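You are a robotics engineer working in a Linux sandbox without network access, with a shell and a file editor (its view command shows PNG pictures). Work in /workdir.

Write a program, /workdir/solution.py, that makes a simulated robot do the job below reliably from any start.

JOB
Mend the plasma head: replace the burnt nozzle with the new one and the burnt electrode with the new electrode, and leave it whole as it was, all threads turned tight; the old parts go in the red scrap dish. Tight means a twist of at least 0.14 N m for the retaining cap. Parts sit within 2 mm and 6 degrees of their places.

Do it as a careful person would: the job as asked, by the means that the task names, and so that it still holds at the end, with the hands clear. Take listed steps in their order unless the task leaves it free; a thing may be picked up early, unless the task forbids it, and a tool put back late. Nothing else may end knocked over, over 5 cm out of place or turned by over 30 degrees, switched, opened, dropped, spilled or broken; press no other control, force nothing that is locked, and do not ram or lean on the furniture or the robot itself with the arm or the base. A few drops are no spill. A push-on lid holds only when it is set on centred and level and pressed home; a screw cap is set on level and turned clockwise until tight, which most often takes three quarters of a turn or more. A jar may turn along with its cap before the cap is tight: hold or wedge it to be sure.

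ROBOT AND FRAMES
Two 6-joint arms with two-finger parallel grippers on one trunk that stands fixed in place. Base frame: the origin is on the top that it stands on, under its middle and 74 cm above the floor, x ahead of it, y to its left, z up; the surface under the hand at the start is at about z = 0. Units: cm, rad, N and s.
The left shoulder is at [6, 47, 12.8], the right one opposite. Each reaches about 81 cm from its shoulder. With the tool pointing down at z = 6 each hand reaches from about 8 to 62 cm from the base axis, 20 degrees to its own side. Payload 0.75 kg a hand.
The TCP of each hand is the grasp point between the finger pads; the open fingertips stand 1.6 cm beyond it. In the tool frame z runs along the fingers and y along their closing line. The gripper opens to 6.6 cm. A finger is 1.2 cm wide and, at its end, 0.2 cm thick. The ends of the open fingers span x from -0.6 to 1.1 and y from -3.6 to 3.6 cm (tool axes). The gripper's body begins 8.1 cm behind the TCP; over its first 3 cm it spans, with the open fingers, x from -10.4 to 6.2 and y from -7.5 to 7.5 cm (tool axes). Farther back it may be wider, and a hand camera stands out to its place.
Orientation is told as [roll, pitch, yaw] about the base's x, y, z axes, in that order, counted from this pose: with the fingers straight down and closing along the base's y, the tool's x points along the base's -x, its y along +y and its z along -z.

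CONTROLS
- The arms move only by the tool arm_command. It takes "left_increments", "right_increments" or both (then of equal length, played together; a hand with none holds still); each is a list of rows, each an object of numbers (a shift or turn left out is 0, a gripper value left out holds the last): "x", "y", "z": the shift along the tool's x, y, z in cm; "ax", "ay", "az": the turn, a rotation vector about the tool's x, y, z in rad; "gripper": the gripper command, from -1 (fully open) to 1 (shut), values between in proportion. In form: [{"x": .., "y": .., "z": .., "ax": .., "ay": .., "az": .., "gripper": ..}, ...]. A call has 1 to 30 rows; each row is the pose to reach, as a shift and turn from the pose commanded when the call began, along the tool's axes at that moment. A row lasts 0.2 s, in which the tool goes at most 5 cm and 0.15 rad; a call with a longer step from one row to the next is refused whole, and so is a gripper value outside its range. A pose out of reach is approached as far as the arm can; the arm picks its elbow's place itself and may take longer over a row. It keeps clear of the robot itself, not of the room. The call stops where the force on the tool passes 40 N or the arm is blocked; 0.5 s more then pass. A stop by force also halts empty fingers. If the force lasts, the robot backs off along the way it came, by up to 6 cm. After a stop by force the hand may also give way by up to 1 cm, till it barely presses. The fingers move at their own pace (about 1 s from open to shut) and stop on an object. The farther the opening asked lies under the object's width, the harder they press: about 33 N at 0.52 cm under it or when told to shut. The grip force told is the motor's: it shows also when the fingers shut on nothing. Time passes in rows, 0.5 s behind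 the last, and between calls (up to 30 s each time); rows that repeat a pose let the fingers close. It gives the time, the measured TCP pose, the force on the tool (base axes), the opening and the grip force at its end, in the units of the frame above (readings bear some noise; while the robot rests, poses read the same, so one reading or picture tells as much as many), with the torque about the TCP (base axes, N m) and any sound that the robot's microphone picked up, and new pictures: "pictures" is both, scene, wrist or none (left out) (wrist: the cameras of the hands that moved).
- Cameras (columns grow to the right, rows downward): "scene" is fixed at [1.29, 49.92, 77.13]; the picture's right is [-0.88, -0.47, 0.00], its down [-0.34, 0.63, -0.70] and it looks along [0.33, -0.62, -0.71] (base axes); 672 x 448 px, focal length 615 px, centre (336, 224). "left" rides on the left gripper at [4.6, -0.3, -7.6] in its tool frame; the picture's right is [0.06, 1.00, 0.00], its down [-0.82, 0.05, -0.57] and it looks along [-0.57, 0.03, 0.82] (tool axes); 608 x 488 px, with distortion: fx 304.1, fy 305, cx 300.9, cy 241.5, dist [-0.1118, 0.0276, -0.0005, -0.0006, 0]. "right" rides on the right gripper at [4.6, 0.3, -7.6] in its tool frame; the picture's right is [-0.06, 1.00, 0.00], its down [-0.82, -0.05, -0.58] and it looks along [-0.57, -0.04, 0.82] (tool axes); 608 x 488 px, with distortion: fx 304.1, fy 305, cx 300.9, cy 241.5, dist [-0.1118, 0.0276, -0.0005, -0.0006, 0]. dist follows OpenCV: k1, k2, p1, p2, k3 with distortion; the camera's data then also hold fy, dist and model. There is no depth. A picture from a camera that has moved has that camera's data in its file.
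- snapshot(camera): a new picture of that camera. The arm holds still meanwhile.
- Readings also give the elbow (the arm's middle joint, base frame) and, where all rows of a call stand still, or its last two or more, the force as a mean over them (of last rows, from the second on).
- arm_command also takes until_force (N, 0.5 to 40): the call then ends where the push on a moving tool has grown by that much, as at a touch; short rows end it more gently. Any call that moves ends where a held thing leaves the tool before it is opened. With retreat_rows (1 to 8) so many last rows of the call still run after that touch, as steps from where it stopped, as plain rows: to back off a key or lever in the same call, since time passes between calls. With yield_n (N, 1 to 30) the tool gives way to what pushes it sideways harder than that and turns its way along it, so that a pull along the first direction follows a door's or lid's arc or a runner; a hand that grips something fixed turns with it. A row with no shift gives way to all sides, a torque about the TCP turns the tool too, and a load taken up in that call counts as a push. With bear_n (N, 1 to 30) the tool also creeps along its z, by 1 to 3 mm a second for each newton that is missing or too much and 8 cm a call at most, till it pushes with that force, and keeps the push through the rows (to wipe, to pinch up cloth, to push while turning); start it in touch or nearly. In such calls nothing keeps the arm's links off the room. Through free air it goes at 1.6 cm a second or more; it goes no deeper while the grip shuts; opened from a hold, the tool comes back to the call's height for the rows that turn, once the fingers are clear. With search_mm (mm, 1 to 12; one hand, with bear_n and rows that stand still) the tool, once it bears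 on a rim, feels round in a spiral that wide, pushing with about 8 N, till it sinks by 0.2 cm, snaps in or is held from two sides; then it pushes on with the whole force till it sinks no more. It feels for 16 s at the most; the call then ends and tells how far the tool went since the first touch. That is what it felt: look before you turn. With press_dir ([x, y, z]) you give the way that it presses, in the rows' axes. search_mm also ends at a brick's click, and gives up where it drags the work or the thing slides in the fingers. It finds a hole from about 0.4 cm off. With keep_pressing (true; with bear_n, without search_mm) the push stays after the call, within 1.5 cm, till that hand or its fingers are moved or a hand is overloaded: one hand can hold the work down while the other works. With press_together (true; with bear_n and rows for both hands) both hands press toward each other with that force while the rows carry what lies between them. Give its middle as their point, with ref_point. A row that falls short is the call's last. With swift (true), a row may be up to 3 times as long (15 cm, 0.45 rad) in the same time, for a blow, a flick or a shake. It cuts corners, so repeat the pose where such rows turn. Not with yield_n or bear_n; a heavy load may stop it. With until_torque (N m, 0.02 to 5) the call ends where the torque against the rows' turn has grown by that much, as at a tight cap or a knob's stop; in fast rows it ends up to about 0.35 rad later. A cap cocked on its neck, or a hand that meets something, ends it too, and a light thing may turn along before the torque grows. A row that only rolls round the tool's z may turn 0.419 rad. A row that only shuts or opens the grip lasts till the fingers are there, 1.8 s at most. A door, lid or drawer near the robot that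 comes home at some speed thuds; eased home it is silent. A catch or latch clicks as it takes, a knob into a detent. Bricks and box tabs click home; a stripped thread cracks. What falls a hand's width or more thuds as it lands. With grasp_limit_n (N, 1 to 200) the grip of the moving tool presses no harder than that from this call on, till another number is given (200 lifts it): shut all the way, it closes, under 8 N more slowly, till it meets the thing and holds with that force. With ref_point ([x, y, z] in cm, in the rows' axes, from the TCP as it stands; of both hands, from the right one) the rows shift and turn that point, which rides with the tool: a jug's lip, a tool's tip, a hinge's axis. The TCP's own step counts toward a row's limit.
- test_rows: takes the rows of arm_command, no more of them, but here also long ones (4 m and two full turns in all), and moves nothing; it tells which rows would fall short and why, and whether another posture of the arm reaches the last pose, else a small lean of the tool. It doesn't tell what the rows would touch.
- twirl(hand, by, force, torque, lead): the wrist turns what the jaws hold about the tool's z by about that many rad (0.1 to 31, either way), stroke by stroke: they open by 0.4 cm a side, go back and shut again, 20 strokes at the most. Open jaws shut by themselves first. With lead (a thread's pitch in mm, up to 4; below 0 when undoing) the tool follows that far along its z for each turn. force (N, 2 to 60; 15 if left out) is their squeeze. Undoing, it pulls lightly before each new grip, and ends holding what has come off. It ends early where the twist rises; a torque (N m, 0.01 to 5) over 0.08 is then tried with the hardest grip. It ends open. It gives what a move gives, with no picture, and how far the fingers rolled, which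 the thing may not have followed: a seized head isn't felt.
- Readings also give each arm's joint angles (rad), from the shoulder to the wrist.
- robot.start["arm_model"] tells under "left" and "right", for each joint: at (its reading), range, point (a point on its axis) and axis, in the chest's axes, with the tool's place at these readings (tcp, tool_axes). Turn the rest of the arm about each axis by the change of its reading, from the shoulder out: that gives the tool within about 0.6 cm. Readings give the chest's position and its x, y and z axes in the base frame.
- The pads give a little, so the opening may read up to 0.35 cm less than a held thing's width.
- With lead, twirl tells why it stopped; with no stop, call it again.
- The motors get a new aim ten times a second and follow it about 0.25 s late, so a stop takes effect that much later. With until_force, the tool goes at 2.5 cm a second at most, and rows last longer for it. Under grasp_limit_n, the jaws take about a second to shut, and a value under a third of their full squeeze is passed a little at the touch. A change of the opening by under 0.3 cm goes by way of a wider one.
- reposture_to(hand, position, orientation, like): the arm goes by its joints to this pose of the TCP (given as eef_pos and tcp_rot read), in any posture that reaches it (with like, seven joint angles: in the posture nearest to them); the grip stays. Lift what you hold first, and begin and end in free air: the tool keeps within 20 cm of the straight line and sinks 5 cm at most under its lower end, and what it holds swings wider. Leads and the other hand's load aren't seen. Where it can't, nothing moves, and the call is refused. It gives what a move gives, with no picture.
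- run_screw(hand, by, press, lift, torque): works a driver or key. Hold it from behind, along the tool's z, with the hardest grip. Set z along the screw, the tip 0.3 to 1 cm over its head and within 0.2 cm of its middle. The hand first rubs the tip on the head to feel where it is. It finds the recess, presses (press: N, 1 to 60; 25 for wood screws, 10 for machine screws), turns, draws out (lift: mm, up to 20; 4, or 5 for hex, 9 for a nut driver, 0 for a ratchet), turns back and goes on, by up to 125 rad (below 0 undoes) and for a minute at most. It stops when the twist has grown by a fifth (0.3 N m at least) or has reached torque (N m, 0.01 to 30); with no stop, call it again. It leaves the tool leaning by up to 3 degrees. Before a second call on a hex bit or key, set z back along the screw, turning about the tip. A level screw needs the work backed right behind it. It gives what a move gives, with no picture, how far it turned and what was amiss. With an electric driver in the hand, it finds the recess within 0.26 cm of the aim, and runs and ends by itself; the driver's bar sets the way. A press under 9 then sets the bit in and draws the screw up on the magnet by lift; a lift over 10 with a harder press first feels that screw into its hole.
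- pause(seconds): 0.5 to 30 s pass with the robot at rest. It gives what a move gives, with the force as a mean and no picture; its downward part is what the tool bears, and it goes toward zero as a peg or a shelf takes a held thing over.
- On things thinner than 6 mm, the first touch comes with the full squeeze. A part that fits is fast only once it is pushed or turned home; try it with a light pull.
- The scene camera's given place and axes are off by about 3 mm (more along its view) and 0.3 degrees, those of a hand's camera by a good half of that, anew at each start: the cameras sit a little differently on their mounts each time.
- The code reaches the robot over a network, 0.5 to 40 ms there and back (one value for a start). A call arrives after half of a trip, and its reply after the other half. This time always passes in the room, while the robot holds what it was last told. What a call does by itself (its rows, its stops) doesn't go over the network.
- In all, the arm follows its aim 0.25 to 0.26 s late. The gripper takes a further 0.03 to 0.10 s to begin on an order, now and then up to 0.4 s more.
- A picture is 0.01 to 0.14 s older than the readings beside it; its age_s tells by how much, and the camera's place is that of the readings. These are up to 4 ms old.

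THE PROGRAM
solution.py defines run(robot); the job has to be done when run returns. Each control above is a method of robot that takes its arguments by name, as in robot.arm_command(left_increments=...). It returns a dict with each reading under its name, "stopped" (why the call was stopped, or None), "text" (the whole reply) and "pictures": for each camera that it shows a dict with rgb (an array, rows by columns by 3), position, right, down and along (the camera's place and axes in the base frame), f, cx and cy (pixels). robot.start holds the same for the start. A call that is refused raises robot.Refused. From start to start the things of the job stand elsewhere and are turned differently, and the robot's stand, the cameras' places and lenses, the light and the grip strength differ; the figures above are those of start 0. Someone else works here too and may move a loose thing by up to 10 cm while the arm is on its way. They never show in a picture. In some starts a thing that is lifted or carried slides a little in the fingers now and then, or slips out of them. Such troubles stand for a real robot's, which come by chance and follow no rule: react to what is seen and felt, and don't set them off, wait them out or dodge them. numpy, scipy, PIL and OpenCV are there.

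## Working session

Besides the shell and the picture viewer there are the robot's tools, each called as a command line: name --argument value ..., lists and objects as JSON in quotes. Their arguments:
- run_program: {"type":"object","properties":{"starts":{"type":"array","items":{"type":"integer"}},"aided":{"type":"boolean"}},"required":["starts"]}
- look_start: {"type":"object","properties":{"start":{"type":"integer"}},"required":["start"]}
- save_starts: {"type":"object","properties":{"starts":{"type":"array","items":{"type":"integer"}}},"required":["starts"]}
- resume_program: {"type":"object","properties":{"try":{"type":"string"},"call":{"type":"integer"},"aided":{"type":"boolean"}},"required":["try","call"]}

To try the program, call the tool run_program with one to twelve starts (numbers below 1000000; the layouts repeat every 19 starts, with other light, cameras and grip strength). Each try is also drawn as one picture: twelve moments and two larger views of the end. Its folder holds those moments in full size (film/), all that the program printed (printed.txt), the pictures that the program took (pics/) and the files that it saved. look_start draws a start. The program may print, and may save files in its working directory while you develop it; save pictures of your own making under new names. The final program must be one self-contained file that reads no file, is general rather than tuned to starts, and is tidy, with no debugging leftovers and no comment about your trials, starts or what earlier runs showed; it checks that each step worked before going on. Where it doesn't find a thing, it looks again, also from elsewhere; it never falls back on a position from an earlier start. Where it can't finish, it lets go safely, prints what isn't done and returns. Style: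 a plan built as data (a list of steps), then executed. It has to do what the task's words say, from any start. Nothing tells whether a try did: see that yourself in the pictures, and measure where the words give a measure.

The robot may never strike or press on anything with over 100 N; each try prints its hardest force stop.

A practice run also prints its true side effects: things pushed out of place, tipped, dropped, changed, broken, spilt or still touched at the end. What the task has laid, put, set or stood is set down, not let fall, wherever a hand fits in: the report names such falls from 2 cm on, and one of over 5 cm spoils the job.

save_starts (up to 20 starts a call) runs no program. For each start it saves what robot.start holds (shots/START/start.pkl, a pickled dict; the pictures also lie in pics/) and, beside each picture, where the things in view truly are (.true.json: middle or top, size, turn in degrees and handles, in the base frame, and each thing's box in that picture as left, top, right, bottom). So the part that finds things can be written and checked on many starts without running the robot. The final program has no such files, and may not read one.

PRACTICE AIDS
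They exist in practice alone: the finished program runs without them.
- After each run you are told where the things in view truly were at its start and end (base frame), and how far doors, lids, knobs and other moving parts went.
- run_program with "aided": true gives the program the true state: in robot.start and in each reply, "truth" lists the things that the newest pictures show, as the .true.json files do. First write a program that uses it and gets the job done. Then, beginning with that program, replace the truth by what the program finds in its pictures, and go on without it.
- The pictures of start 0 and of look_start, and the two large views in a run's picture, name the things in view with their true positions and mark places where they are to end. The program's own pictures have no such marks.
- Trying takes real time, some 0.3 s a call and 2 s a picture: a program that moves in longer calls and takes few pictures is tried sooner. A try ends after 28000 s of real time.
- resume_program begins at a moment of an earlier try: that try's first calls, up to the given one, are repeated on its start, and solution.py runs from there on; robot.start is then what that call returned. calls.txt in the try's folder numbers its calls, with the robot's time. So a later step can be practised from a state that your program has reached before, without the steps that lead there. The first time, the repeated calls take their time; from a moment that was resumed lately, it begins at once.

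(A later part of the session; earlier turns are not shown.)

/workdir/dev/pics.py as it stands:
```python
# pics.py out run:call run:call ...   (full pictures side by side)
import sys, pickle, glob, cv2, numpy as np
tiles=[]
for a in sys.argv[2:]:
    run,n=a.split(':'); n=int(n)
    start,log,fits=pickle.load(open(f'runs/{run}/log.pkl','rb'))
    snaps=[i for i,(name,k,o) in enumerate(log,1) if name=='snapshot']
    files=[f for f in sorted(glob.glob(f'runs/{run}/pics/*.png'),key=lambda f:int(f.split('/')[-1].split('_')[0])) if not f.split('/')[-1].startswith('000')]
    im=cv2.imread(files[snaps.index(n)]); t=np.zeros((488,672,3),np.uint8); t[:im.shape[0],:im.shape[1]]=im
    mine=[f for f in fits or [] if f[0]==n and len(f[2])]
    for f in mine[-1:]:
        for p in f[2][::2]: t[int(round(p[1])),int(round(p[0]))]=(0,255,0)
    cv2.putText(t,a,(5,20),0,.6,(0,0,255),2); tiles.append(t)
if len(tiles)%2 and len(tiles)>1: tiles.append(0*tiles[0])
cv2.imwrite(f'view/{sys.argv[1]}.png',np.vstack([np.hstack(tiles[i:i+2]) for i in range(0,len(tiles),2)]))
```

run_program --starts '[4,10,13,15,21,22,23,24,25,26,27,28]' --aided true

```text
start 4: the program ran to its end; ended at 389 s after 285 calls; force stops 0; side effects: none; picture: runs/016_start4/film.png
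truly, at the start (base frame, cm): plasma head middle [33.8, 10.4, 5.6], turned -103.0 degrees; new electrode middle [38.4, -20.7, 2.8], turned 72.0 degrees; new nozzle middle [9.0, -8.3, 2.0], turned -101.0 degrees; retaining cap middle [33.8, 10.4, 12.3], turned -103.0 degrees; burnt nozzle middle [33.8, 10.4, 13.9], turned -103.0 degrees; red scrap dish top [31.6, 27.5, 0.4], turned -99.0 degrees; red scrap dish middle [31.6, 27.5, 1.4], turned -99.0 degrees; green spares tray middle [34.0, -16.2, 1.2], turned -120.0 degrees; die spring middle [12.0, 13.0, 1.1], turned -85.0 degrees; head leaflet middle [60.7, 10.7, 13.3], turned -91.0 degrees; die spring middle [10.0, -21.0, 1.1], turned -99.0 degrees; insulating bush middle [22.0, 49.0, 1.3], turned -94.0 degrees
truly, at the end (base frame, cm): plasma head middle [33.8, 10.4, 5.6], turned -103.0 degrees; new nozzle middle [33.8, 10.4, 13.9], turned -162.0 degrees; retaining cap middle [33.8, 10.4, 12.3], turned -58.0 degrees; burnt nozzle middle [34.1, 25.7, 2.4], turned -82.0 degrees; burnt electrode middle [30.6, 28.4, 2.7], turned -89.0 degrees; red scrap dish top [31.6, 27.5, 0.4], turned -99.0 degrees; insulating bush middle [22.0, 49.0, 1.3], turned -94.0 degrees; red scrap dish middle [31.6, 27.5, 1.4], turned -99.0 degrees; green spares tray middle [34.0, -16.2, 1.2], turned -120.0 degrees; die spring middle [10.0, -21.0, 1.1], turned -99.0 degrees
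The head is mended.

start 10: the program ran to its end; ended at 407 s after 308 calls; force stops 0; side effects: none; picture: runs/016_start10/film.png
truly, at the start (base frame, cm): plasma head middle [31.9, -0.8, 5.6], turned -90.0 degrees; new electrode middle [35.6, -22.8, 2.8], turned 7.0 degrees; new nozzle middle [32.5, -17.1, 2.5], turned 121.0 degrees; retaining cap middle [31.9, -0.8, 12.3], turned -90.0 degrees; burnt nozzle middle [31.9, -0.8, 13.9], turned -90.0 degrees; red scrap dish top [25.4, 21.2, 0.4], turned -74.0 degrees; green spares tray middle [31.8, -23.8, 1.2], turned -80.0 degrees; red scrap dish middle [25.4, 21.2, 1.4], turned -74.0 degrees; head leaflet middle [57.4, -10.4, 13.3], turned -76.0 degrees; die spring middle [12.0, 3.0, 1.1], turned -85.0 degrees; die spring middle [10.0, -31.0, 1.1], turned -99.0 degrees; insulating bush middle [22.0, 39.0, 1.3], turned -94.0 degrees
truly, at the end (base frame, cm): plasma head middle [31.8, -0.8, 5.6], turned -90.0 degrees; swirl ring middle [31.9, -0.8, 11.4], turned -90.0 degrees; new nozzle middle [31.9, -0.8, 14.0], turned 134.0 degrees; retaining cap middle [31.8, -0.8, 12.3], turned -127.0 degrees; burnt nozzle middle [27.3, 18.7, 2.4], turned -76.0 degrees; burnt electrode middle [24.5, 22.3, 2.7], turned -81.0 degrees; red scrap dish top [25.4, 21.2, 0.4], turned -74.0 degrees; insulating bush middle [22.0, 39.0, 1.3], turned -94.0 degrees; green spares tray middle [31.8, -23.8, 1.2], turned -80.0 degrees; red scrap dish middle [25.4, 21.2, 1.4], turned -74.0 degrees; die spring middle [10.0, -31.0, 1.1], turned -99.0 degrees
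Trying to set the cap aside: the retaining cap does not come free.
The head is mended.

start 13: the program ran to its end; ended at 409 s after 288 calls; force stops 0; side effects: none; picture: runs/016_start13/film.png
truly, at the start (base frame, cm): plasma head middle [39.0, 7.4, 5.6], turned -41.0 degrees; new electrode middle [34.5, -20.4, 2.8], turned -148.0 degrees; new nozzle middle [16.7, -8.2, 2.0], turned 0.0 degrees; retaining cap middle [39.0, 7.4, 12.3], turned -41.0 degrees; burnt nozzle middle [39.0, 7.4, 13.9], turned -41.0 degrees; red scrap dish top [26.8, 26.3, 0.4], turned -84.0 degrees; red scrap dish middle [26.8, 26.3, 1.4], turned -84.0 degrees; green spares tray middle [28.7, -17.8, 1.2], turned -86.0 degrees; die spring middle [12.0, 13.0, 1.1], turned -85.0 degrees; head leaflet middle [60.0, 10.2, 13.3], turned -91.0 degrees; insulating bush middle [22.0, 49.0, 1.3], turned -94.0 degrees
truly, at the end (base frame, cm): plasma head middle [39.0, 7.4, 5.6], turned -41.0 degrees; new nozzle middle [39.0, 7.5, 13.9], turned 24.0 degrees; retaining cap middle [39.0, 7.4, 12.3], turned 8.0 degrees; burnt nozzle middle [28.9, 24.3, 2.4], turned -27.0 degrees; burnt electrode middle [25.8, 27.4, 2.7], turned -34.0 degrees; red scrap dish top [26.8, 26.3, 0.4], turned -84.0 degrees; insulating bush middle [22.0, 49.0, 1.3], turned -94.0 degrees; red scrap dish middle [26.8, 26.3, 1.4], turned -84.0 degrees; green spares tray middle [28.7, -17.8, 1.2], turned -86.0 degrees; die spring middle [12.0, 13.0, 1.1], turned -85.0 degrees
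Trying to put the burnt electrode in the dish: the burnt electrode is not where it was.
Trying to put the cap on: the retaining cap is not where it was.
The head is mended.

start 15: the program ran to its end; ended at 624 s after 445 calls; force stops 0; side effects: none; picture: runs/016_start15/film.png
truly, at the start (base frame, cm): plasma head middle [20.7, 1.5, 5.6], turned -88.0 degrees; new electrode middle [28.0, -12.7, 2.3], turned 83.0 degrees; new nozzle middle [33.2, -12.9, 2.0], turned -102.0 degrees; retaining cap middle [20.7, 1.5, 12.3], turned -88.0 degrees; burnt nozzle middle [20.7, 1.5, 13.9], turned -88.0 degrees; red scrap dish top [28.4, 17.8, 0.4], turned -85.0 degrees; red scrap dish middle [28.4, 17.8, 1.4], turned -85.0 degrees; head leaflet middle [55.0, 7.7, 13.3], turned -101.0 degrees; green spares tray middle [37.6, -28.1, 1.2], turned -63.0 degrees; die spring middle [12.0, 3.0, 1.1], turned -85.0 degrees; insulating bush middle [22.0, 39.0, 1.3], turned -94.0 degrees
truly, at the end (base frame, cm): plasma head middle [20.7, 1.5, 5.6], turned -88.0 degrees; new nozzle middle [20.7, 1.5, 13.9], turned -89.0 degrees; retaining cap middle [20.7, 1.5, 12.3], turned -55.0 degrees; burnt nozzle middle [30.4, 15.5, 2.4], turned -67.0 degrees; burnt electrode middle [27.6, 18.9, 2.7], turned -62.0 degrees; red scrap dish top [28.4, 17.8, 0.4], turned -85.0 degrees; insulating bush middle [22.0, 39.0, 1.3], turned -94.0 degrees; green spares tray middle [37.6, -28.1, 1.2], turned -63.0 degrees; red scrap dish middle [28.4, 17.8, 1.4], turned -85.0 degrees
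Trying to put the new electrode in: the right arm cannot reach that far.
Trying to put the new electrode in: the right arm cannot reach that far.
Trying to put the new electrode in: the right arm cannot reach that far.
Trying to put the new electrode in: the new electrode is not where it was.
Trying to put the new nozzle on: the new nozzle cannot be made out in the fingers.
The head is mended.

start 21: the program ran to its end; ended at 397 s after 302 calls; force stops 0; side effects: none; picture: runs/016_start21/film.png
truly, at the start (base frame, cm): plasma head middle [25.9, 4.6, 5.6], turned -94.0 degrees; new electrode middle [10.7, -10.7, 2.3], turned 169.0 degrees; new nozzle middle [31.3, -21.0, 2.5], turned -85.0 degrees; retaining cap middle [25.9, 4.6, 12.3], turned -94.0 degrees; burnt nozzle middle [25.9, 4.6, 13.9], turned -94.0 degrees; red scrap dish top [25.6, 29.4, 0.4], turned -80.0 degrees; green spares tray middle [33.2, -15.3, 1.2], turned -95.0 degrees; red scrap dish middle [25.6, 29.4, 1.4], turned -80.0 degrees; die spring middle [12.0, 13.0, 1.1], turned -85.0 degrees; head leaflet middle [56.5, 16.8, 13.3], turned -96.0 degrees; die spring middle [10.0, -21.0, 1.1], turned -99.0 degrees; insulating bush middle [22.0, 49.0, 1.3], turned -94.0 degrees
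truly, at the end (base frame, cm): plasma head middle [25.9, 4.6, 5.6], turned -94.0 degrees; new nozzle middle [25.9, 4.6, 13.9], turned -67.0 degrees; retaining cap middle [25.9, 4.6, 12.3], turned -69.0 degrees; burnt nozzle middle [27.8, 27.1, 2.4], turned -69.0 degrees; burnt electrode middle [24.5, 30.4, 2.7], turned -71.0 degrees; red scrap dish top [25.6, 29.4, 0.4], turned -80.0 degrees; insulating bush middle [22.0, 49.0, 1.3], turned -94.0 degrees; red scrap dish middle [25.6, 29.4, 1.4], turned -80.0 degrees; green spares tray middle [33.2, -15.3, 1.2], turned -95.0 degrees; head leaflet middle [56.5, 16.8, 13.3], turned -96.0 degrees; die spring middle [10.0, -21.0, 1.1], turned -99.0 degrees
Trying to put the burnt nozzle in the dish: the burnt nozzle has slipped out of the fingers.
The head is mended.

start 22: the program ran to its end; ended at 381 s after 289 calls; force stops 0; side effects: none; picture: runs/016_start22/film.png
truly, at the start (base frame, cm): plasma head middle [35.9, 8.3, 5.6], turned -121.0 degrees; new electrode middle [13.8, -22.7, 2.3], turned -17.0 degrees; new nozzle middle [14.0, 8.3, 2.0], turned 67.0 degrees; retaining cap middle [35.9, 8.3, 12.3], turned -121.0 degrees; burnt nozzle middle [35.9, 8.3, 13.9], turned -121.0 degrees; red scrap dish top [36.5, 30.3, 0.4], turned -86.0 degrees; red scrap dish middle [36.5, 30.3, 1.4], turned -86.0 degrees; green spares tray middle [38.2, -16.1, 1.2], turned -109.0 degrees; die spring middle [12.0, 13.0, 1.1], turned -85.0 degrees; insulating bush middle [22.0, 49.0, 1.3], turned -94.0 degrees; die spring middle [10.0, -21.0, 1.1], turned -99.0 degrees; head leaflet middle [61.0, 7.0, 13.3], turned -90.0 degrees
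truly, at the end (base frame, cm): plasma head middle [35.9, 8.3, 5.6], turned -121.0 degrees; new nozzle middle [35.9, 8.3, 14.0], turned 76.0 degrees; retaining cap middle [35.9, 8.3, 12.3], turned -89.0 degrees; burnt nozzle middle [39.0, 29.0, 2.4], turned -101.0 degrees; burnt electrode middle [35.1, 31.1, 2.7], turned -100.0 degrees; red scrap dish top [36.5, 30.3, 0.4], turned -86.0 degrees; insulating bush middle [22.0, 49.0, 1.3], turned -94.0 degrees; red scrap dish middle [36.5, 30.3, 1.4], turned -86.0 degrees; green spares tray middle [38.2, -16.1, 1.2], turned -109.0 degrees; die spring middle [10.0, -21.0, 1.1], turned -99.0 degrees
The head is mended.

start 23: the program ran to its end; ended at 368 s after 269 calls; force stops 0; side effects: none; picture: runs/016_start23/film.png
truly, at the start (base frame, cm): plasma head middle [33.8, 10.4, 5.6], turned -103.0 degrees; new electrode middle [38.4, -20.7, 2.8], turned 72.0 degrees; new nozzle middle [9.0, -8.3, 2.0], turned -101.0 degrees; retaining cap middle [33.8, 10.4, 12.3], turned -103.0 degrees; burnt nozzle middle [33.8, 10.4, 13.9], turned -103.0 degrees; red scrap dish top [31.6, 27.5, 0.4], turned -99.0 degrees; red scrap dish middle [31.6, 27.5, 1.4], turned -99.0 degrees; green spares tray middle [34.0, -16.2, 1.2], turned -120.0 degrees; insulating bush middle [22.0, 49.0, 1.3], turned -94.0 degrees; die spring middle [12.0, 13.0, 1.1], turned -85.0 degrees; head leaflet middle [60.7, 10.7, 13.3], turned -91.0 degrees; die spring middle [10.0, -21.0, 1.1], turned -99.0 degrees
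truly, at the end (base frame, cm): plasma head middle [33.8, 10.4, 5.6], turned -103.0 degrees; new nozzle middle [33.8, 10.3, 13.9], turned -161.0 degrees; retaining cap middle [33.8, 10.4, 12.3], turned -64.0 degrees; burnt nozzle middle [34.0, 25.8, 2.4], turned -83.0 degrees; burnt electrode middle [30.4, 28.5, 2.7], turned -88.0 degrees; red scrap dish top [31.6, 27.5, 0.4], turned -99.0 degrees; insulating bush middle [22.0, 49.0, 1.3], turned -94.0 degrees; red scrap dish middle [31.6, 27.5, 1.4], turned -99.0 degrees; green spares tray middle [34.0, -16.2, 1.2], turned -120.0 degrees; die spring middle [10.0, -21.0, 1.1], turned -99.0 degrees
The head is mended.

start 24: the program ran to its end; ended at 432 s after 311 calls; force stops 0; side effects: none; picture: runs/016_start24/film.png
truly, at the start (base frame, cm): plasma head middle [35.6, -0.6, 5.6], turned -62.0 degrees; new electrode middle [20.1, -10.4, 2.3], turned -133.0 degrees; new nozzle middle [29.6, -22.8, 2.5], turned -17.0 degrees; retaining cap middle [35.6, -0.6, 12.3], turned -62.0 degrees; burnt nozzle middle [35.6, -0.6, 13.9], turned -62.0 degrees; red scrap dish top [25.2, 19.2, 0.4], turned -81.0 degrees; red scrap dish middle [25.2, 19.2, 1.4], turned -81.0 degrees; green spares tray middle [25.8, -26.5, 1.2], turned -61.0 degrees; head leaflet middle [59.0, -0.5, 13.3], turned -89.0 degrees; die spring middle [12.0, 3.0, 1.1], turned -85.0 degrees; die spring middle [10.0, -31.0, 1.1], turned -99.0 degrees; insulating bush middle [22.0, 39.0, 1.3], turned -94.0 degrees
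truly, at the end (base frame, cm): plasma head middle [35.6, -0.6, 5.6], turned -62.0 degrees; swirl ring middle [35.7, -0.6, 11.4], turned -62.0 degrees; new electrode middle [35.7, -0.6, 12.3], turned -149.0 degrees; new nozzle middle [35.7, -0.6, 13.9], turned -13.0 degrees; retaining cap middle [35.6, -0.6, 12.3], turned -78.0 degrees; burnt nozzle middle [27.2, 16.5, 2.4], turned -57.0 degrees; burnt electrode middle [24.3, 20.5, 2.7], turned -58.0 degrees; red scrap dish top [25.2, 19.2, 0.4], turned -81.0 degrees; insulating bush middle [22.0, 39.0, 1.3], turned -94.0 degrees; green spares tray middle [25.8, -26.5, 1.2], turned -61.0 degrees; die spring middle [10.0, -31.0, 1.1], turned -99.0 degrees; red scrap dish middle [25.2, 19.2, 1.4], turned -81.0 degrees
Trying to unscrew the cap: the plasma head is not where it was.
The head is mended.

start 25: the program ran to its end; ended at 377 s after 288 calls; force stops 0; side effects: none; picture: runs/016_start25/film.png
truly, at the start (base frame, cm): plasma head middle [40.6, 11.0, 5.6], turned -79.0 degrees; new electrode middle [20.1, -8.0, 2.3], turned -51.0 degrees; new nozzle middle [31.0, -29.9, 2.0], turned -94.0 degrees; retaining cap middle [40.6, 11.0, 12.3], turned -79.0 degrees; burnt nozzle middle [40.6, 11.0, 13.9], turned -79.0 degrees; red scrap dish top [24.3, 13.4, 0.4], turned -4.0 degrees; green spares tray middle [34.4, -13.0, 1.2], turned -81.0 degrees; red scrap dish middle [24.3, 13.4, 1.4], turned -4.0 degrees; die spring middle [12.0, 13.0, 1.1], turned -85.0 degrees; head leaflet middle [59.6, 4.7, 13.3], turned -88.0 degrees; die spring middle [10.0, -21.0, 1.1], turned -99.0 degrees; insulating bush middle [22.0, 49.0, 1.3], turned -94.0 degrees
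truly, at the end (base frame, cm): plasma head middle [40.6, 11.0, 5.6], turned -79.0 degrees; new nozzle middle [40.6, 10.9, 14.0], turned -31.0 degrees; retaining cap middle [40.6, 11.0, 12.3], turned -36.0 degrees; burnt nozzle middle [25.8, 10.9, 2.4], turned -95.0 degrees; burnt electrode middle [23.6, 14.9, 2.7], turned -95.0 degrees; red scrap dish top [24.3, 13.4, 0.4], turned -4.0 degrees; insulating bush middle [22.0, 49.0, 1.3], turned -94.0 degrees; die spring middle [10.0, -21.0, 1.1], turned -99.0 degrees; green spares tray middle [34.4, -13.0, 1.2], turned -81.0 degrees; red scrap dish middle [24.3, 13.4, 1.4], turned -4.0 degrees
The head is mended.

start 26: the program ran to its end; ended at 462 s after 339 calls; force stops 0; side effects: none; picture: runs/016_start26/film.png
truly, at the start (base frame, cm): plasma head middle [35.4, 7.9, 5.6], turned -146.0 degrees; new electrode middle [37.8, -17.2, 2.8], turned 6.0 degrees; new nozzle middle [28.1, -18.5, 2.5], turned -138.0 degrees; retaining cap middle [35.4, 7.9, 12.3], turned -146.0 degrees; burnt nozzle middle [35.4, 7.9, 13.9], turned -146.0 degrees; red scrap dish top [24.0, 27.0, 0.4], turned -95.0 degrees; green spares tray middle [34.9, -14.4, 1.2], turned -122.0 degrees; red scrap dish middle [24.0, 27.0, 1.4], turned -95.0 degrees; die spring middle [12.0, 13.0, 1.1], turned -85.0 degrees; head leaflet middle [59.6, 14.5, 13.3], turned -89.0 degrees; insulating bush middle [22.0, 49.0, 1.3], turned -94.0 degrees
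truly, at the end (base frame, cm): plasma head middle [35.4, 7.9, 5.6], turned -146.0 degrees; new nozzle middle [35.4, 7.9, 13.9], turned -111.0 degrees; retaining cap middle [35.4, 7.9, 12.3], turned -118.0 degrees; burnt nozzle middle [26.0, 24.9, 2.4], turned -137.0 degrees; burnt electrode middle [22.8, 28.2, 2.7], turned -143.0 degrees; red scrap dish top [24.0, 27.0, 0.4], turned -95.0 degrees; insulating bush middle [22.0, 49.0, 1.3], turned -94.0 degrees; red scrap dish middle [24.0, 27.0, 1.4], turned -95.0 degrees; green spares tray middle [34.9, -14.5, 1.2], turned -122.0 degrees; head leaflet middle [59.6, 14.5, 13.3], turned -89.0 degrees; die spring middle [12.0, 13.0, 1.1], turned -85.0 degrees
Trying to put the burnt electrode in the dish: the burnt electrode is not where it was.
Trying to put the new nozzle on: the right arm cannot reach that far.
Trying to put the new nozzle on: the new nozzle has slipped out of the fingers.
The head is mended.

start 27: the program ran to its end; ended at 391 s after 277 calls; force stops 0; side effects: none; picture: runs/016_start27/film.png
truly, at the start (base frame, cm): plasma head middle [37.9, -2.5, 5.6], turned -96.0 degrees; new electrode middle [26.6, -17.8, 2.8], turned 123.0 degrees; new nozzle middle [25.7, -31.2, 2.5], turned -88.0 degrees; retaining cap middle [37.9, -2.5, 12.3], turned -96.0 degrees; burnt nozzle middle [37.9, -2.5, 13.9], turned -96.0 degrees; red scrap dish top [28.7, 21.2, 0.4], turned -99.0 degrees; red scrap dish middle [28.7, 21.2, 1.4], turned -99.0 degrees; green spares tray middle [24.2, -26.4, 1.2], turned -61.0 degrees; die spring middle [12.0, 3.0, 1.1], turned -85.0 degrees; head leaflet middle [60.1, -5.4, 13.3], turned -85.0 degrees; die spring middle [10.0,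 -31.0, 1.1], turned -99.0 degrees; insulating bush middle [22.0, 39.0, 1.3], turned -94.0 degrees
truly, at the end (base frame, cm): plasma head middle [38.1, -2.8, 5.6], turned -99.0 degrees; swirl ring middle [38.2, -2.8, 11.4], turned -98.0 degrees; new nozzle middle [38.2, -2.8, 13.9], turned -75.0 degrees; retaining cap middle [38.1, -2.8, 12.3], turned -53.0 degrees; burnt nozzle middle [31.4, 19.7, 2.4], turned -92.0 degrees; burnt electrode middle [27.8, 22.2, 2.7], turned -87.0 degrees; red scrap dish top [28.7, 21.2, 0.4], turned -99.0 degrees; green spares tray middle [24.2, -26.4, 1.2], turned -61.0 degrees; red scrap dish middle [28.7, 21.2, 1.4], turned -99.0 degrees; die spring middle [10.0, -31.0, 1.1], turned -99.0 degrees
The head is mended.

start 28: the program ran to its end; ended at 369 s after 273 calls; force stops 0; side effects: none; picture: runs/016_start28/film.png
truly, at the start (base frame, cm): plasma head middle [24.2, -1.7, 5.6], turned -73.0 degrees; new electrode middle [27.0, -28.4, 2.8], turned -28.0 degrees; new nozzle middle [37.6, -23.3, 2.5], turned -71.0 degrees; retaining cap middle [24.2, -1.7, 12.3], turned -73.0 degrees; burnt nozzle middle [24.2, -1.7, 13.9], turned -73.0 degrees; red scrap dish top [33.8, 21.3, 0.4], turned -116.0 degrees; red scrap dish middle [33.8, 21.3, 1.4], turned -116.0 degrees; green spares tray middle [34.1, -27.8, 1.2], turned -115.0 degrees; head leaflet middle [59.0, -2.6, 13.3], turned -93.0 degrees; die spring middle [10.0, -31.0, 1.1], turned -99.0 degrees; die spring middle [12.0, 3.0, 1.1], turned -85.0 degrees; insulating bush middle [22.0, 39.0, 1.3], turned -94.0 degrees
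truly, at the end (base frame, cm): plasma head middle [24.1, -1.7, 5.6], turned -73.0 degrees; new nozzle middle [24.1, -1.7, 13.9], turned -39.0 degrees; retaining cap middle [24.1, -1.7, 12.3], turned -54.0 degrees; burnt nozzle middle [36.0, 19.3, 2.4], turned -47.0 degrees; burnt electrode middle [32.8, 22.1, 2.7], turned -49.0 degrees; red scrap dish top [33.8, 21.3, 0.4], turned -116.0 degrees; insulating bush middle [22.0, 39.0, 1.3], turned -94.0 degrees; green spares tray middle [34.1, -27.8, 1.2], turned -115.0 degrees; red scrap dish middle [33.8, 21.3, 1.4], turned -116.0 degrees; die spring middle [10.0, -31.0, 1.1], turned -99.0 degrees
The head is mended.
```

```bash
cd /workdir && show(){ grep -n -B$2 -A$3 -m${4:-1} ">> Trying" runs/$1/trace.txt | cut -c1-165 | sed 's/ \+/ /g; s/^[0-9]*[-:]//'; }; echo 10; grep -E "spin<swing_to<undo|leave|seated|lift" runs/016_start10/trace.txt | head -20 | cut -c1-150| sed 's/ \+/ /g'; grep -E "snapshot.*rc" runs/016_start10/trace.txt | head -12 | cut -c1-140; echo 24; show 016_start24 12 3; echo 13; show 016_start13 5 3 2
```

```text
10
 22 t32 r n18 spin<swing_to<undo<unscrew_cap [31.86 -1.23 12.5 ] F [-3.7, -5.6, -0.1] Tz -0.06 w 4.84
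 28 t42 r n18 spin<swing_to<undo<unscrew_cap [32. -1.17 12.5 ] F [-5.3, -8.3, -0.4] Tz -0.05 w 4.87
 34 t54 r n18 spin<swing_to<undo<unscrew_cap [31.91 -1.19 12.81] F [-2.5, -3.9, 0.5] Tz -0.06 w 4.84
 40 t65 r n18 spin<swing_to<undo<unscrew_cap [31.91 -1.19 12.57] F [6.4, 14.7, 7.3] Tz 0.0 w 4.78
 49 t78 r n18 spin<swing_to<undo<unscrew_cap [32.05 -1.16 13.07] F [-6.6, -10.0, -0.3] Tz -0.02 w 4.74
 51 t81 r n7 spin<swing_to<leave<unscrew_cap [32.1 -1.13 13.18] F [2.7, 3.6, 1.3] Tz -0.02 w 6.56
 52 t82 r n4 move<leave<unscrew_cap<carry_out [32.08 -1.12 16.86] F [-10.1, -18.3, -7.3] Tz 0.02 w 6.56
 fit see_head<leave 0.88/157 at [31.99 -1.11 -0. ] tilt 0.2 moved [-0.01 0.01 -0. ]
 seated retaining cap True [ 0.01 0. 10.49] tilt 0.3 leave<unscrew_cap
 67 t101 r n4 move<lift<pick_up<set_aside [32.12 -0.97 13.3 ] F [-9.8, -16.1, -6.7] Tz -0.03 w 4.86
 68 t102 r n1 move<lift<pick_up<set_aside [32.15 -0.93 13.31] F [4.4, 10.1, 4.4] Tz 0.02 w 4.86
 69 t103 r n3 release<lift<pick_up<set_aside [32.16 -0.93 13.26] F [6.4, 11.3, 3.6] Tz 0.01 w 6.6
 84 t120 r n18 spin<swing_to<undo<turn_cap_back [31.92 -1.18 12.93] F [-3.8, -5.1, 0.5] Tz 0.01 w 4.82
 86 t123 r n7 spin<swing_to<leave<turn_cap_back [31.93 -1.16 13.13] F [1.7, 3.6, 1.2] Tz -0.01 w 6.6
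 87 t124 r n4 move<leave<turn_cap_back<carry_out [31.9 -1.22 16.79] F [-9.6, -18.0, -7.9] Tz 0.0 w 6.6
 fit see_head<leave 0.89/166 at [32.05 -1.11 -0.01] tilt 0.3 moved [-0. 0.01 -0.01]
 seated retaining cap True [-0.03 0.01 10.49] tilt 0.6 leave<turn_cap_back
102 t143 r n4 move<lift<pick_up<set_aside [32.09 -0.89 13.15] F [-9.3, -15.9, -5.3] Tz -0.02 w 4.78
103 t146 r n12 move<lift<pick_up<set_aside [32.2 -0.89 18.69] F [-12.7, -19.4, -9.1] Tz 0.0 w 4.78
125 t176 l n4 move<lift<pick_up<fetch [32.38 -0.2 15.71] F [-9.0, 15.2, -6.7] Tz 0.0 w 2.42
  5 snapshot left ph[31.9,-0.8,5.6]/0 ne[35.6,-22.8,2.8]/0 nn[32.5,-17.1,2.5]/0 rc[31.9,-0.8,12.3]/0 bn[31.9,-0.8,13.9]/0
 25 snapshot right rc[31.9,-0.8,12.4]/0
 31 snapshot right rc[31.9,-0.8,12.5]/0
 37 snapshot right rc[31.9,-0.8,12.6]/0
 43 snapshot right rc[31.9,-0.8,12.7]/0
113 snapshot right rc[17.7,1.4,2.2]/0
230 snapshot right rc[31.9,-0.9,20.1]/3
232 snapshot right rc[31.8,-0.7,19.0]/0
234 snapshot right rc[31.9,-0.7,16.7]/1
239 snapshot right rc[31.9,-0.6,15.2]/0
241 snapshot right rc[31.8,-0.8,15.4]/0
243 snapshot right rc[31.8,-1.0,14.3]/0
24
 13 t23 r n11 move<travel<go_home<make_way [ 32.06 -44.97 26.01] F [2.0, 0.0, -2.8] Tz -0.02 w 6.61
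 14 t26 l n12 move<travel<stand_off<_look_round [17.4 23.42 22.95] F [-2.1, 7.1, -3.9] Tz -0.05 w 6.57
 15 snapshot left 
 16 t29 l n12 move<travel<go_home<make_way [32.02 45. 25.87] F [-6.7, -0.1, -5.8] Tz 0.01 w 6.57
 17 t32 r n12 move<travel<stand_off<_look_round [ 17.38 -23.65 23.02] F [-1.9, -5.8, -2.9] Tz 0.0 w 6.61
 18 snapshot right 
== unscrew the cap
 19 t35 r n12 move<travel<go_home<make_way [ 32.09 -45.04 26.01] F [-6.3, 0.5, -4.1] Tz -0.03 w 6.61
 20 t39 l n16 move<travel<stand_off<look_at_head [33.81 3.62 22.97] F [-7.5, 14.2, -7.8] Tz 0.03 w 6.57
 21 snapshot left 
 fit see_head<look_at_head 0.41/258 at [36.12 -0.39 -0.32] tilt 0.7 moved [ 0.63 -0.54 -0.3 ]
 fit see_head<look_at_head 0.39/77 at [37.12 0.1 -0.41] tilt 3.6 moved [0.04 0.01 0.04]
>> Trying to unscrew the cap: the plasma head is not where it was.
 22 t50 l n16 move<travel<go_home<make_way [32.04 44.91 26.16] F [0.2, -0.9, -5.9] Tz 0.02 w 6.57
 23 snapshot scene 
== unscrew the cap
13
119 t168 l n3 move<set_down<scrap<carry_out [26.37 27.42 3.39] F [2.3, -2.2, 13.7] Tz 0.03 w 1.18
120 t170 l n3 release<let_go<set_down<scrap [26.31 27.51 3.18] F [-0.2, -0.2, -2.5] Tz 0.02 w 3.5
121 t171 l n4 move<let_go<set_down<scrap [26.34 27.48 6.27] F [-0.5, 0.4, -6.7] Tz 0.02 w 3.5
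122 snapshot left bn[28.9,24.3,2.4]/0 be[25.8,27.4,2.7]/0
 fit see_loose<scrap 0.42/62 at [26.24 27.43 -1.22] tilt 0.1 moved [ 0.1 -0.17 0.03]
>> Trying to put the burnt electrode in the dish: the burnt electrode is not where it was.
123 t172 l n3 release<withdraw<recover<carry_out [26.35 27.47 6.32] F [-1.6, 1.1, -1.6] Tz 0.0 w 5.51
124 t174 l n4 move<withdraw<recover<carry_out [26.37 27.47 10.26] F [0.1, 0.8, -7.1] Tz -0.02 w 5.51
125 t176 l n9 move<travel<stand_off<_look_round [23.29 30.39 22.72] F [7.6, -6.2, 3.5] Tz -0.04 w 6.6
-
197 snapshot left rc[24.4,5.4,2.2]/1
 fit see_loose<sight 0.56/153 at [25.24 4.4 -0.02] tilt 0.3 moved [0. 0. 0.]
198 t269 l n6 move<travel<approach<pick_up [25.26 4.04 9.06] F [4.9, -14.7, 1.3] Tz 0.03 w 6.58
199 snapshot left rc[22.5,11.1,2.2]/0
 spot retaining cap none TRUE ([22.5, 11.1, 2.2], 0, -6.0) 0.0s
>> Trying to put the cap on: the retaining cap is not where it was.
200 t270 l n3 release<withdraw<recover<carry_out [25.25 3.97 9.05] F [-0.6, -0.5, -0.7] Tz -0.03 w 6.58
201 t272 l n4 move<withdraw<recover<carry_out [25.19 3.99 13.19] F [-1.2, 1.5, -5.8] Tz 0.02 w 6.58
202 t275 l n12 move<travel<stand_off<_look_round [23.61 8.07 22.92] F [6.9, -13.5, 5.4] Tz -0.03 w 6.58
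```

```bash
cd /workdir && sed -n '/^ 35 /,/^ 69 /p' runs/016_start10/trace.txt | cut -c1-140 | sed 's/ \+/ /g' | grep -v "fit see_head"; grep -E "^ *11[0-9] .*" runs/016_start13/trace.txt | head -9| cut -c1-120; sed -n '/^11[0-4] snap/,+1p' runs/016_start13/trace.txt | grep fit | cut -c1-120; python3 dev/pics.py a 016_start24:21 016_start13:122 016_start13:197 016_start13:199
```

```text
 35 t55 r n3 release<undo<unscrew_cap<carry_out [31.92 -1.19 12.83] F [-5.8, -10.3, -5.9] Tz 0.03 w 6.63
 36 t58 r n13 spin<swing_to<take_hold<undo [31.94 -1.1 12.9 ] F [-2.4, -3.8, -2.9] Tz -0.03 w 6.63
 37 snapshot right rc[31.9,-0.8,12.6]/0
 fit fitted<see_mounted 0.73/186 at [31.99 -1.17 10.43] tilt 0.3 moved [ 0.01 -0. 0.13]
 mounted retaining cap True [ 0. 0.01 10.43] tilt 0.3 sight<take_hold
 38 t59 r n1 move<settle<take_hold<undo [32.03 -1.23 12.72] F [-0.7, 0.4, 3.1] Tz -0.03 w 6.63
 39 t61 r n5 shut<shut_on<take_hold<undo [31.99 -1.28 12.51] F [0.0, 0.7, 0.3] Tz -0.01 w 4.78
 40 t65 r n18 spin<swing_to<undo<unscrew_cap [31.91 -1.19 12.57] F [6.4, 14.7, 7.3] Tz 0.0 w 4.78
 41 t66 r n3 release<undo<unscrew_cap<carry_out [31.99 -1.13 12.52] F [7.7, 13.1, 3.4] Tz -0.01 w 6.58
 42 t69 r n13 spin<swing_to<take_hold<undo [31.94 -1.13 12.62] F [6.0, 11.2, 3.6] Tz -0.02 w 6.58
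 43 snapshot right rc[31.9,-0.8,12.7]/0
 fit fitted<see_mounted 0.74/189 at [32.02 -1.16 10.5 ] tilt 0.5 moved [0.01 0.02 0.07]
 mounted retaining cap True [-0.02 0.02 10.5 ] tilt 0.5 sight<take_hold
 44 t70 r n1 move<settle<take_hold<undo [31.93 -1.19 12.66] F [-9.9, -15.4, -6.0] Tz -0.04 w 6.58
 45 t71 r n1 move<settle<take_hold<undo [31.95 -1.16 12.93] F [2.5, 3.7, -3.3] Tz -0.02 w 6.58
 46 t72 r n1 move<settle<take_hold<undo [32.14 -1.25 12.97] F [-1.9, -2.6, 1.6] Tz 0.01 w 6.58
 47 t72 r n1 move<settle<take_hold<undo [32.09 -1.2 12.94] F [2.3, 3.5, 0.1] Tz 0.03 w 6.58
 48 t74 r n5 shut<shut_on<take_hold<undo [32. -1.11 13.09] F [-7.7, -12.8, -0.2] Tz -0.01 w 4.74
 49 t78 r n18 spin<swing_to<undo<unscrew_cap [32.05 -1.16 13.07] F [-6.6, -10.0, -0.3] Tz -0.02 w 4.74
 50 t79 r n3 release<undo<unscrew_cap<carry_out [32.04 -1.14 13.16] F [-7.3, -11.9, -5.4] Tz -0.04 w 6.56
 51 t81 r n7 spin<swing_to<leave<unscrew_cap [32.1 -1.13 13.18] F [2.7, 3.6, 1.3] Tz -0.02 w 6.56
 52 t82 r n4 move<leave<unscrew_cap<carry_out [32.08 -1.12 16.86] F [-10.1, -18.3, -7.3] Tz 0.02 w 6.56
 53 snapshot right 
 fit fitted<see_mounted 0.72/200 at [31.99 -1.18 10.49] tilt 0.3 moved [-0.02 -0.03 -0.01]
 seated retaining cap True [ 0.01 0. 10.49] tilt 0.3 leave<unscrew_cap
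== set the cap aside
 54 t87 r n18 move<travel<go_home<make_way [ 32.17 -45.06 25.79] F [4.0, 1.1, -1.9] Tz -0.01 w 6.56
 55 snapshot scene 
 56 t91 r n17 move<travel<approach<pick_up [32.27 -0.82 19.24] F [0.6, 0.9, 3.7] Tz -0.07 w 6.56
 57 snapshot right 
 fit fitted<see_mounted 0.72/223 at [32.02 -1.21 10.51] tilt 0.6 moved [-0.02 0.01 0.02]
 mounted retaining cap True [ 0.01 -0.01 10.51] tilt 0.6 sight<approach
 58 t93 r n3 move<settle<close_in<pick_up [32.23 -0.8 16.89] F [12.3, 21.2, 5.8] Tz -0.01 w 6.56
 59 snapshot right 
 fit fitted<see_mounted 0.72/201 at [31.99 -1.2 10.52] tilt 0.5 moved [-0. 0.02 0.01]
 mounted retaining cap True [-0. -0.02 10.52] tilt 0.5 sight<close_in
 60 t95 r n4 move<settle<close_in<pick_up [32.2 -0.9 13.41] F [11.0, 19.6, 4.4] Tz 0.03 w 6.56
 61 snapshot right 
 fit fitted<see_mounted 0.75/196 at [31.99 -1.15 10.5 ] tilt 0.7 moved [ 0.03 -0.05 -0.01]
 mounted retaining cap True [ 0.01 0.01 10.5 ] tilt 0.7 sight<close_in
 62 t96 r n1 move<settle<close_in<pick_up [32.07 -0.75 12.87] F [2.5, 4.3, 5.2] Tz 0.01 w 6.56
 63 t96 r n1 move<settle<close_in<pick_up [32.06 -0.75 12.8 ] F [-0.3, 1.2, 3.2] Tz -0.05 w 6.56
 64 t97 r n1 move<settle<close_in<pick_up [32.07 -0.78 12.63] F [-7.3, -12.0, -2.7] Tz -0.02 w 6.56
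 65 t98 r n1 move<settle<close_in<pick_up [32.16 -0.93 12.95] F [2.9, 4.8, -1.9] Tz -0.06 w 6.56
 66 t100 r n5 shut<shut_on<grasp<pick_up [32.13 -0.93 13. ] F [-2.3, -6.4, 0.3] Tz 0.03 w 4.86
 67 t101 r n4 move<lift<pick_up<set_aside [32.12 -0.97 13.3 ] F [-9.8, -16.1, -6.7] Tz -0.03 w 4.86
 68 t102 r n1 move<lift<pick_up<set_aside [32.15 -0.93 13.31] F [4.4, 10.1, 4.4] Tz 0.02 w 4.86
 69 t103 r n3 release<lift<pick_up<set_aside [32.16 -0.93 13.26] F [6.4, 11.3, 3.6] Tz 0.01 w 6.6
110 t159 l n4 move<settle<set_down<scrap [26.19 27.59  5.97] F [1.7, -1.6, 4.6] Tz 0.09 w 1.22
111 t160 l n2 move<set_down<scrap<carry_out [26.17 27.6   5.48] F [1.7, -1.4, 3.7] Tz 0.02 w 1.22
112 t161 l n2 move<set_down<scrap<carry_out [26.2  27.6   5.12] F [1.3, -0.8, 6.5] Tz 0.05 w 1.22
113 t162 l n2 move<set_down<scrap<carry_out [26.27 27.53  5.06] F [1.6, -2.0, 12.3] Tz -0.02 w 1.22
114 t163 l n3 move<set_down<scrap<carry_out [26.35 27.42  4.85] F [2.5, -1.0, 13.1] Tz 0.03 w 1.21
115 t164 l n3 move<set_down<scrap<carry_out [26.35 27.39  4.52] F [0.8, -2.1, 12.7] Tz 0.0 w 1.25
116 t165 l n3 move<set_down<scrap<carry_out [26.32 27.46  4.27] F [0.3, -1.4, 12.5] Tz 0.04 w 1.19
117 t166 l n3 move<set_down<scrap<carry_out [26.35 27.41  3.95] F [0.9, -2.0, 12.9] Tz 0.01 w 1.19
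118 t167 l n3 move<set_down<scrap<carry_out [26.33 27.43  3.65] F [0.6, -3.0, 12.2] Tz 0.01 w 1.18
```

View /workdir/view/a.png

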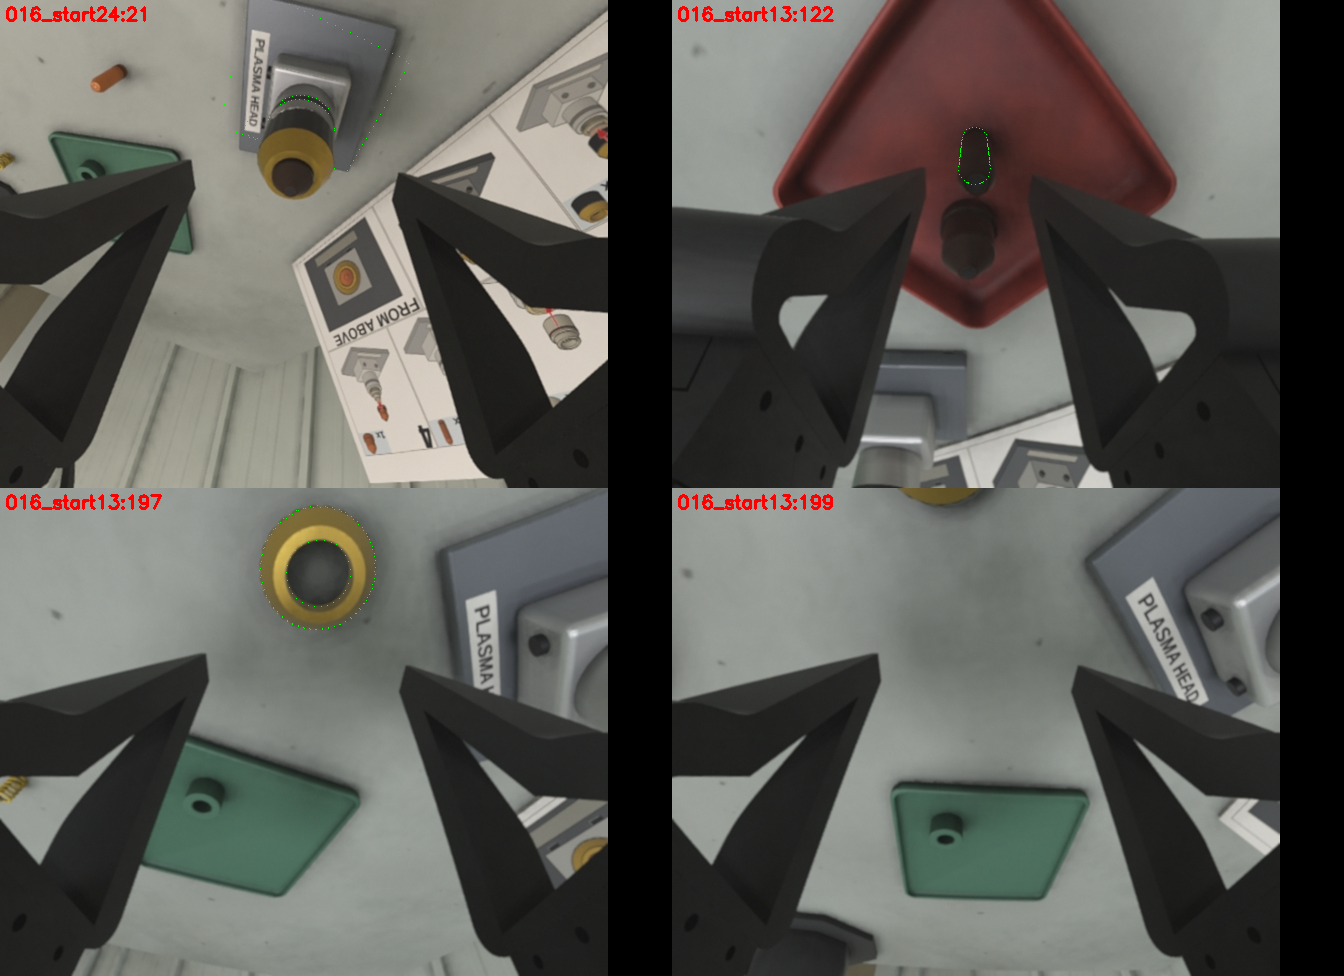

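```bash
cd /workdir && sed -n 1,16p runs/016_start24/trace.txt | cut -c1-130 | sed 's/ \+/ /g'; show(){ grep -n -B$2 -A$3 -m${4:-1} ">> Trying" runs/$1/trace.txt | cut -c1-165 | sed 's/ \+/ /g; s/^[0-9]*[-:]//'; }; echo 15; show 016_start15 4 0 5; echo 26; show 016_start26 3 0 2
```

```text
 fit calibrate_camera<__init__ 0.86/161 at [32.94 12.05 26.01] tilt 179.3 moved [-0.33 -0.26 0.16]
 fit calibrate_camera<__init__ 0.86/163 at [ 30.88 -16.76 25.83] tilt 179.3 moved [-0.2 0.16 -0.12]
== find the head, the dish and the new parts
 2 t4 l n14 move<travel<go_home<make_way [32.24 44.79 26.04] F [6.6, -1.9, 1.8] Tz 0.03 w 6.57
 4 t8 r n13 move<travel<go_home<make_way [ 31.8 -45.01 25.91] F [4.4, 2.0, -0.2] Tz -0.03 w 6.61
 5 snapshot left ph[35.6,-0.6,5.6]/0 ne[20.1,-10.4,2.3]/0 nn[29.6,-22.8,2.5]/0 rc[35.6,-0.6,12.3]/0 bn[35.6,-0.6,13.9]/0
 fit calibrate_camera<survey 0.89/167 at [32.24 44.79 26.04] tilt 179.9 moved [-0. 0.01 0. ]
 6 snapshot right 
 fit calibrate_camera<survey 0.88/167 at [ 31.8 -45.01 25.91] tilt 179.9 moved [-0. -0.01 0. ]
 7 snapshot scene 
 spot new nozzle none TRUE ([29.6, -22.8, 2.5], 0, -17.0) 0.0s
 8 t14 l n11 move<travel<stand_off<_look_round [31.01 22.78 22.96] F [-6.3, 8.4, -5.7] Tz -0.04 w 6.57
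 9 snapshot left 
 spot new nozzle none TRUE ([29.6, -22.8, 2.5], 0, -17.0) 0.0s
 10 t17 l n11 move<travel<go_home<make_way [32.05 44.99 25.99] F [1.7, -1.2, -4.5] Tz 0.0 w 6.57
 11 t20 r n11 move<travel<stand_off<_look_round [ 31.06 -22.82 23.03] F [-6.3, -6.3, -3.8] Tz -0.04 w 6.61
15
136 snapshot right ne[20.7,1.5,17.0]/0
 fit see_head<insert 0.77/293 at [19.87 2.12 0.06] tilt 0.2 moved [0.03 0.03 0.06]
 fit see_head<insert 0.89/292 at [19.86 2.12 0.05] tilt 0.2 moved [-0. -0.01 -0.02]
 held True 0.73/147 foot-head [ 0.12 0.53 13.07] tilt 9.7 slid [0.17 0.12 4.83] ERR [-0.02 0.17 -1.66] 0 0.7s
>> Trying to put the new electrode in: the right arm cannot reach that far.
-
170 t237 r n1 move<settle<line_up<insert [20.14 2.81 19.9 ] F [-3.7, -15.1, -5.0] Tz -0.02 w 1.18
171 snapshot right ne[20.6,1.5,17.7]/9
 fit see_head<watch 0.84/271 at [20.09 2.15 0. ] tilt 0.3 moved [ 0.25 0.23 -0. ]
 held True 0.73/147 foot-head [-0.15 -0.17 13.98] tilt 0.7 slid [0.12 0.18 4.44] ERR [-0.08 -0.18 -1.42] 9 0.6s
>> Trying to put the new electrode in: the right arm cannot reach that far.
-
202 snapshot right ne[21.1,1.7,17.3]/1
 fit see_head<insert 0.72/275 at [19.94 2.12 -0.03] tilt 0.3 moved [-0.22 -0.23 -0.03]
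 fit see_head<insert 0.87/281 at [19.94 2.12 -0.04] tilt 0.3 moved [-0. -0.02 -0.01]
 held True 0.69/147 foot-head [ 0.51 0.72 13.63] tilt 10.2 slid [0.14 0.23 4.39] ERR [-0.04 0.14 -1.41] 1 0.6s
>> Trying to put the new electrode in: the right arm cannot reach that far.
-
218 t301 r n4 move<let_go<set_down<set_aside [ 25.76 -10.32 7.87] F [0.5, -0.3, -5.9] Tz -0.03 w 3.49
219 t305 r n14 move<travel<stand_off<set_aside [ 23.14 -14.54 23.17] F [6.6, 10.7, 3.8] Tz -0.04 w 6.59
220 snapshot right ne[27.0,-10.6,0.7]/90
 spot new electrode none TRUE ([27.0, -10.6, 0.7], 90, 132.0) 0.2s
>> Trying to put the new electrode in: the new electrode is not where it was.
-
309 t441 r n1 move<settle<line_up<insert [20. 1.96 19.59] F [0.8, 6.6, 2.3] Tz 0.06 w 2.43
310 snapshot right nn[20.6,1.8,17.7]/29
 fit see_head<watch 0.91/139 at [20.17 1.92 0.22] tilt 0.2 moved [ 0.13 -0.14 0.22]
 held False 0.00/175 foot-head [-0.2 0.09 12.95] tilt 0.4 slid [0.19 0.23 4.76] ERR [-0.09 -0.2 -2.73] 29 0.9s
>> Trying to put the new nozzle on: the new nozzle cannot be made out in the fingers.
26
134 t178 l n4 move<let_go<set_down<scrap [23.63 27.71 5.94] F [1.1, 0.0, -7.4] Tz -0.06 w 3.49
135 snapshot left be[22.8,28.2,2.7]/0
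 fit see_loose<scrap 0.41/60 at [23.45 27.83 -1.76] tilt 0.2 moved [ 0.18 -0.23 0.04]
>> Trying to put the burnt electrode in the dish: the burnt electrode is not where it was.
-
 fit see_head<insert 0.86/255 at [35.76 7.55 -0.04] tilt 0.1 moved [ 0.02 -0.05 -0.04]
 fit see_head<insert 0.90/255 at [35.76 7.55 -0.04] tilt 0.1 moved [ 0. -0. -0.]
 held True 0.81/164 foot-head [-1.21 -1.56 15.92] tilt 3.8 slid [-0.05 -0.06 2.01] ERR [-0.07 0.03 0.03] 4 0.7s
>> Trying to put the new nozzle on: the right arm cannot reach that far.
```

```bash
cd /workdir && sed -n '/^12[3-9] /,/^137 /p' runs/016_start15/trace.txt | cut -c1-150 | sed 's/ \+/ /g' | head -24; python3 dev/fits.py 016_start15 a 136 171 310; grep -B8 -m1 "cannot reach" runs/016_start26/trace.txt | cut -c1-150 | head -6
```

```text
123 t179 r n15 move<travel<approach<pick_up [ 28.75 -12.45 11.06] F [1.2, 1.9, 4.7] Tz 0.0 w 3.48
124 snapshot right 
 fit see_loose<sight 0.96/141 at [ 27.4 -12.02 -0.02] tilt 1.8 moved [0.02 0.03 0.06]
125 t181 r n5 move<settle<close_in<pick_up [ 27.8 -11.77 7.14] F [1.2, 2.1, 4.0] Tz 0.08 w 3.48
126 snapshot right 
 fit see_loose<sight 0.94/149 at [ 27.41 -12.03 0.17] tilt 1.8 moved [ 0.02 -0.01 0.19]
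127 t182 r n2 move<settle<close_in<pick_up [ 27.71 -11.79 5.1 ] F [0.9, 1.9, 4.2] Tz 0.03 w 3.48
128 t182 r n1 move<settle<close_in<pick_up [ 27.53 -11.89 5.1 ] F [1.9, 4.8, -2.5] Tz -0.03 w 3.48
129 snapshot right 
 fit see_loose<sight 0.89/139 at [ 27.43 -12.06 0.2 ] tilt 1.8 moved [ 0.01 -0.02 0.03]
130 t183 r n1 move<settle<close_in<pick_up [ 27.71 -11.94 4.73] F [1.8, 1.3, 3.6] Tz 0.02 w 3.48
131 t184 r n1 move<settle<close_in<pick_up [ 27.59 -11.89 4.58] F [3.6, 5.9, 0.3] Tz 0.03 w 3.48
132 t186 r n5 shut<shut_on<grasp<pick_up [ 27.59 -11.9 4.56] F [0.1, 0.0, 0.4] Tz -0.02 w 1.18
133 t187 r n4 move<lift<pick_up<fetch [ 27.62 -11.87 5.31] F [-0.2, -0.2, -6.3] Tz -0.02 w 1.18
134 t188 r n5 move<lift<pick_up<fetch [ 27.6 -11.9 7.4] F [0.5, -0.5, -7.2] Tz -0.02 w 1.18
135 t192 r n16 move<travel<bring<fit_part [19.85 2.36 19.4 ] F [5.7, 19.2, 4.6] Tz -0.05 w 1.18
136 snapshot right ne[20.7,1.5,17.0]/0
 fit see_head<insert 0.77/293 at [19.87 2.12 0.06] tilt 0.2 moved [0.03 0.03 0.06]
 fit see_head<insert 0.89/292 at [19.86 2.12 0.05] tilt 0.2 moved [-0. -0.01 -0.02]
 held True 0.73/147 foot-head [ 0.12 0.53 13.07] tilt 9.7 slid [0.17 0.12 4.83] ERR [-0.02 0.17 -1.66] 0 0.7s
>> Trying to put the new electrode in: the right arm cannot reach that far.
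137 t194 r n4 move<withdraw<recover<carry_out [19.84 2.28 23.31] F [-5.1, -18.9, -10.4] Tz 0.02 w 1.18
182 t238 r n5 shut<shut_on<grasp<pick_up [ 28.11 -19.14   3.81] F [3.7, 4.0, 0.2] Tz 0.04 w 2.42
183 t239 r n4 move<lift<pick_up<fetch [ 27.99 -19.32   4.4 ] F [0.0, -0.3, -9.8] Tz -0.05 w 2.36
184 t240 r n5 move<lift<pick_up<fetch [ 27.98 -19.32   6.42] F [1.2, -0.8, -9.2] Tz -0.03 w 2.36
185 t245 r n18 move<travel<bring<fit_part [34.34  5.62 19.5 ] F [11.8, 22.3, 6.0] Tz -0.03 w 2.36
186 snapshot right nn[34.2,6.2,17.9]/4
      fit see_head<insert 0.86/255 at [35.76  7.55 -0.04] tilt 0.1 moved [ 0.02 -0.05 -0.04]
```

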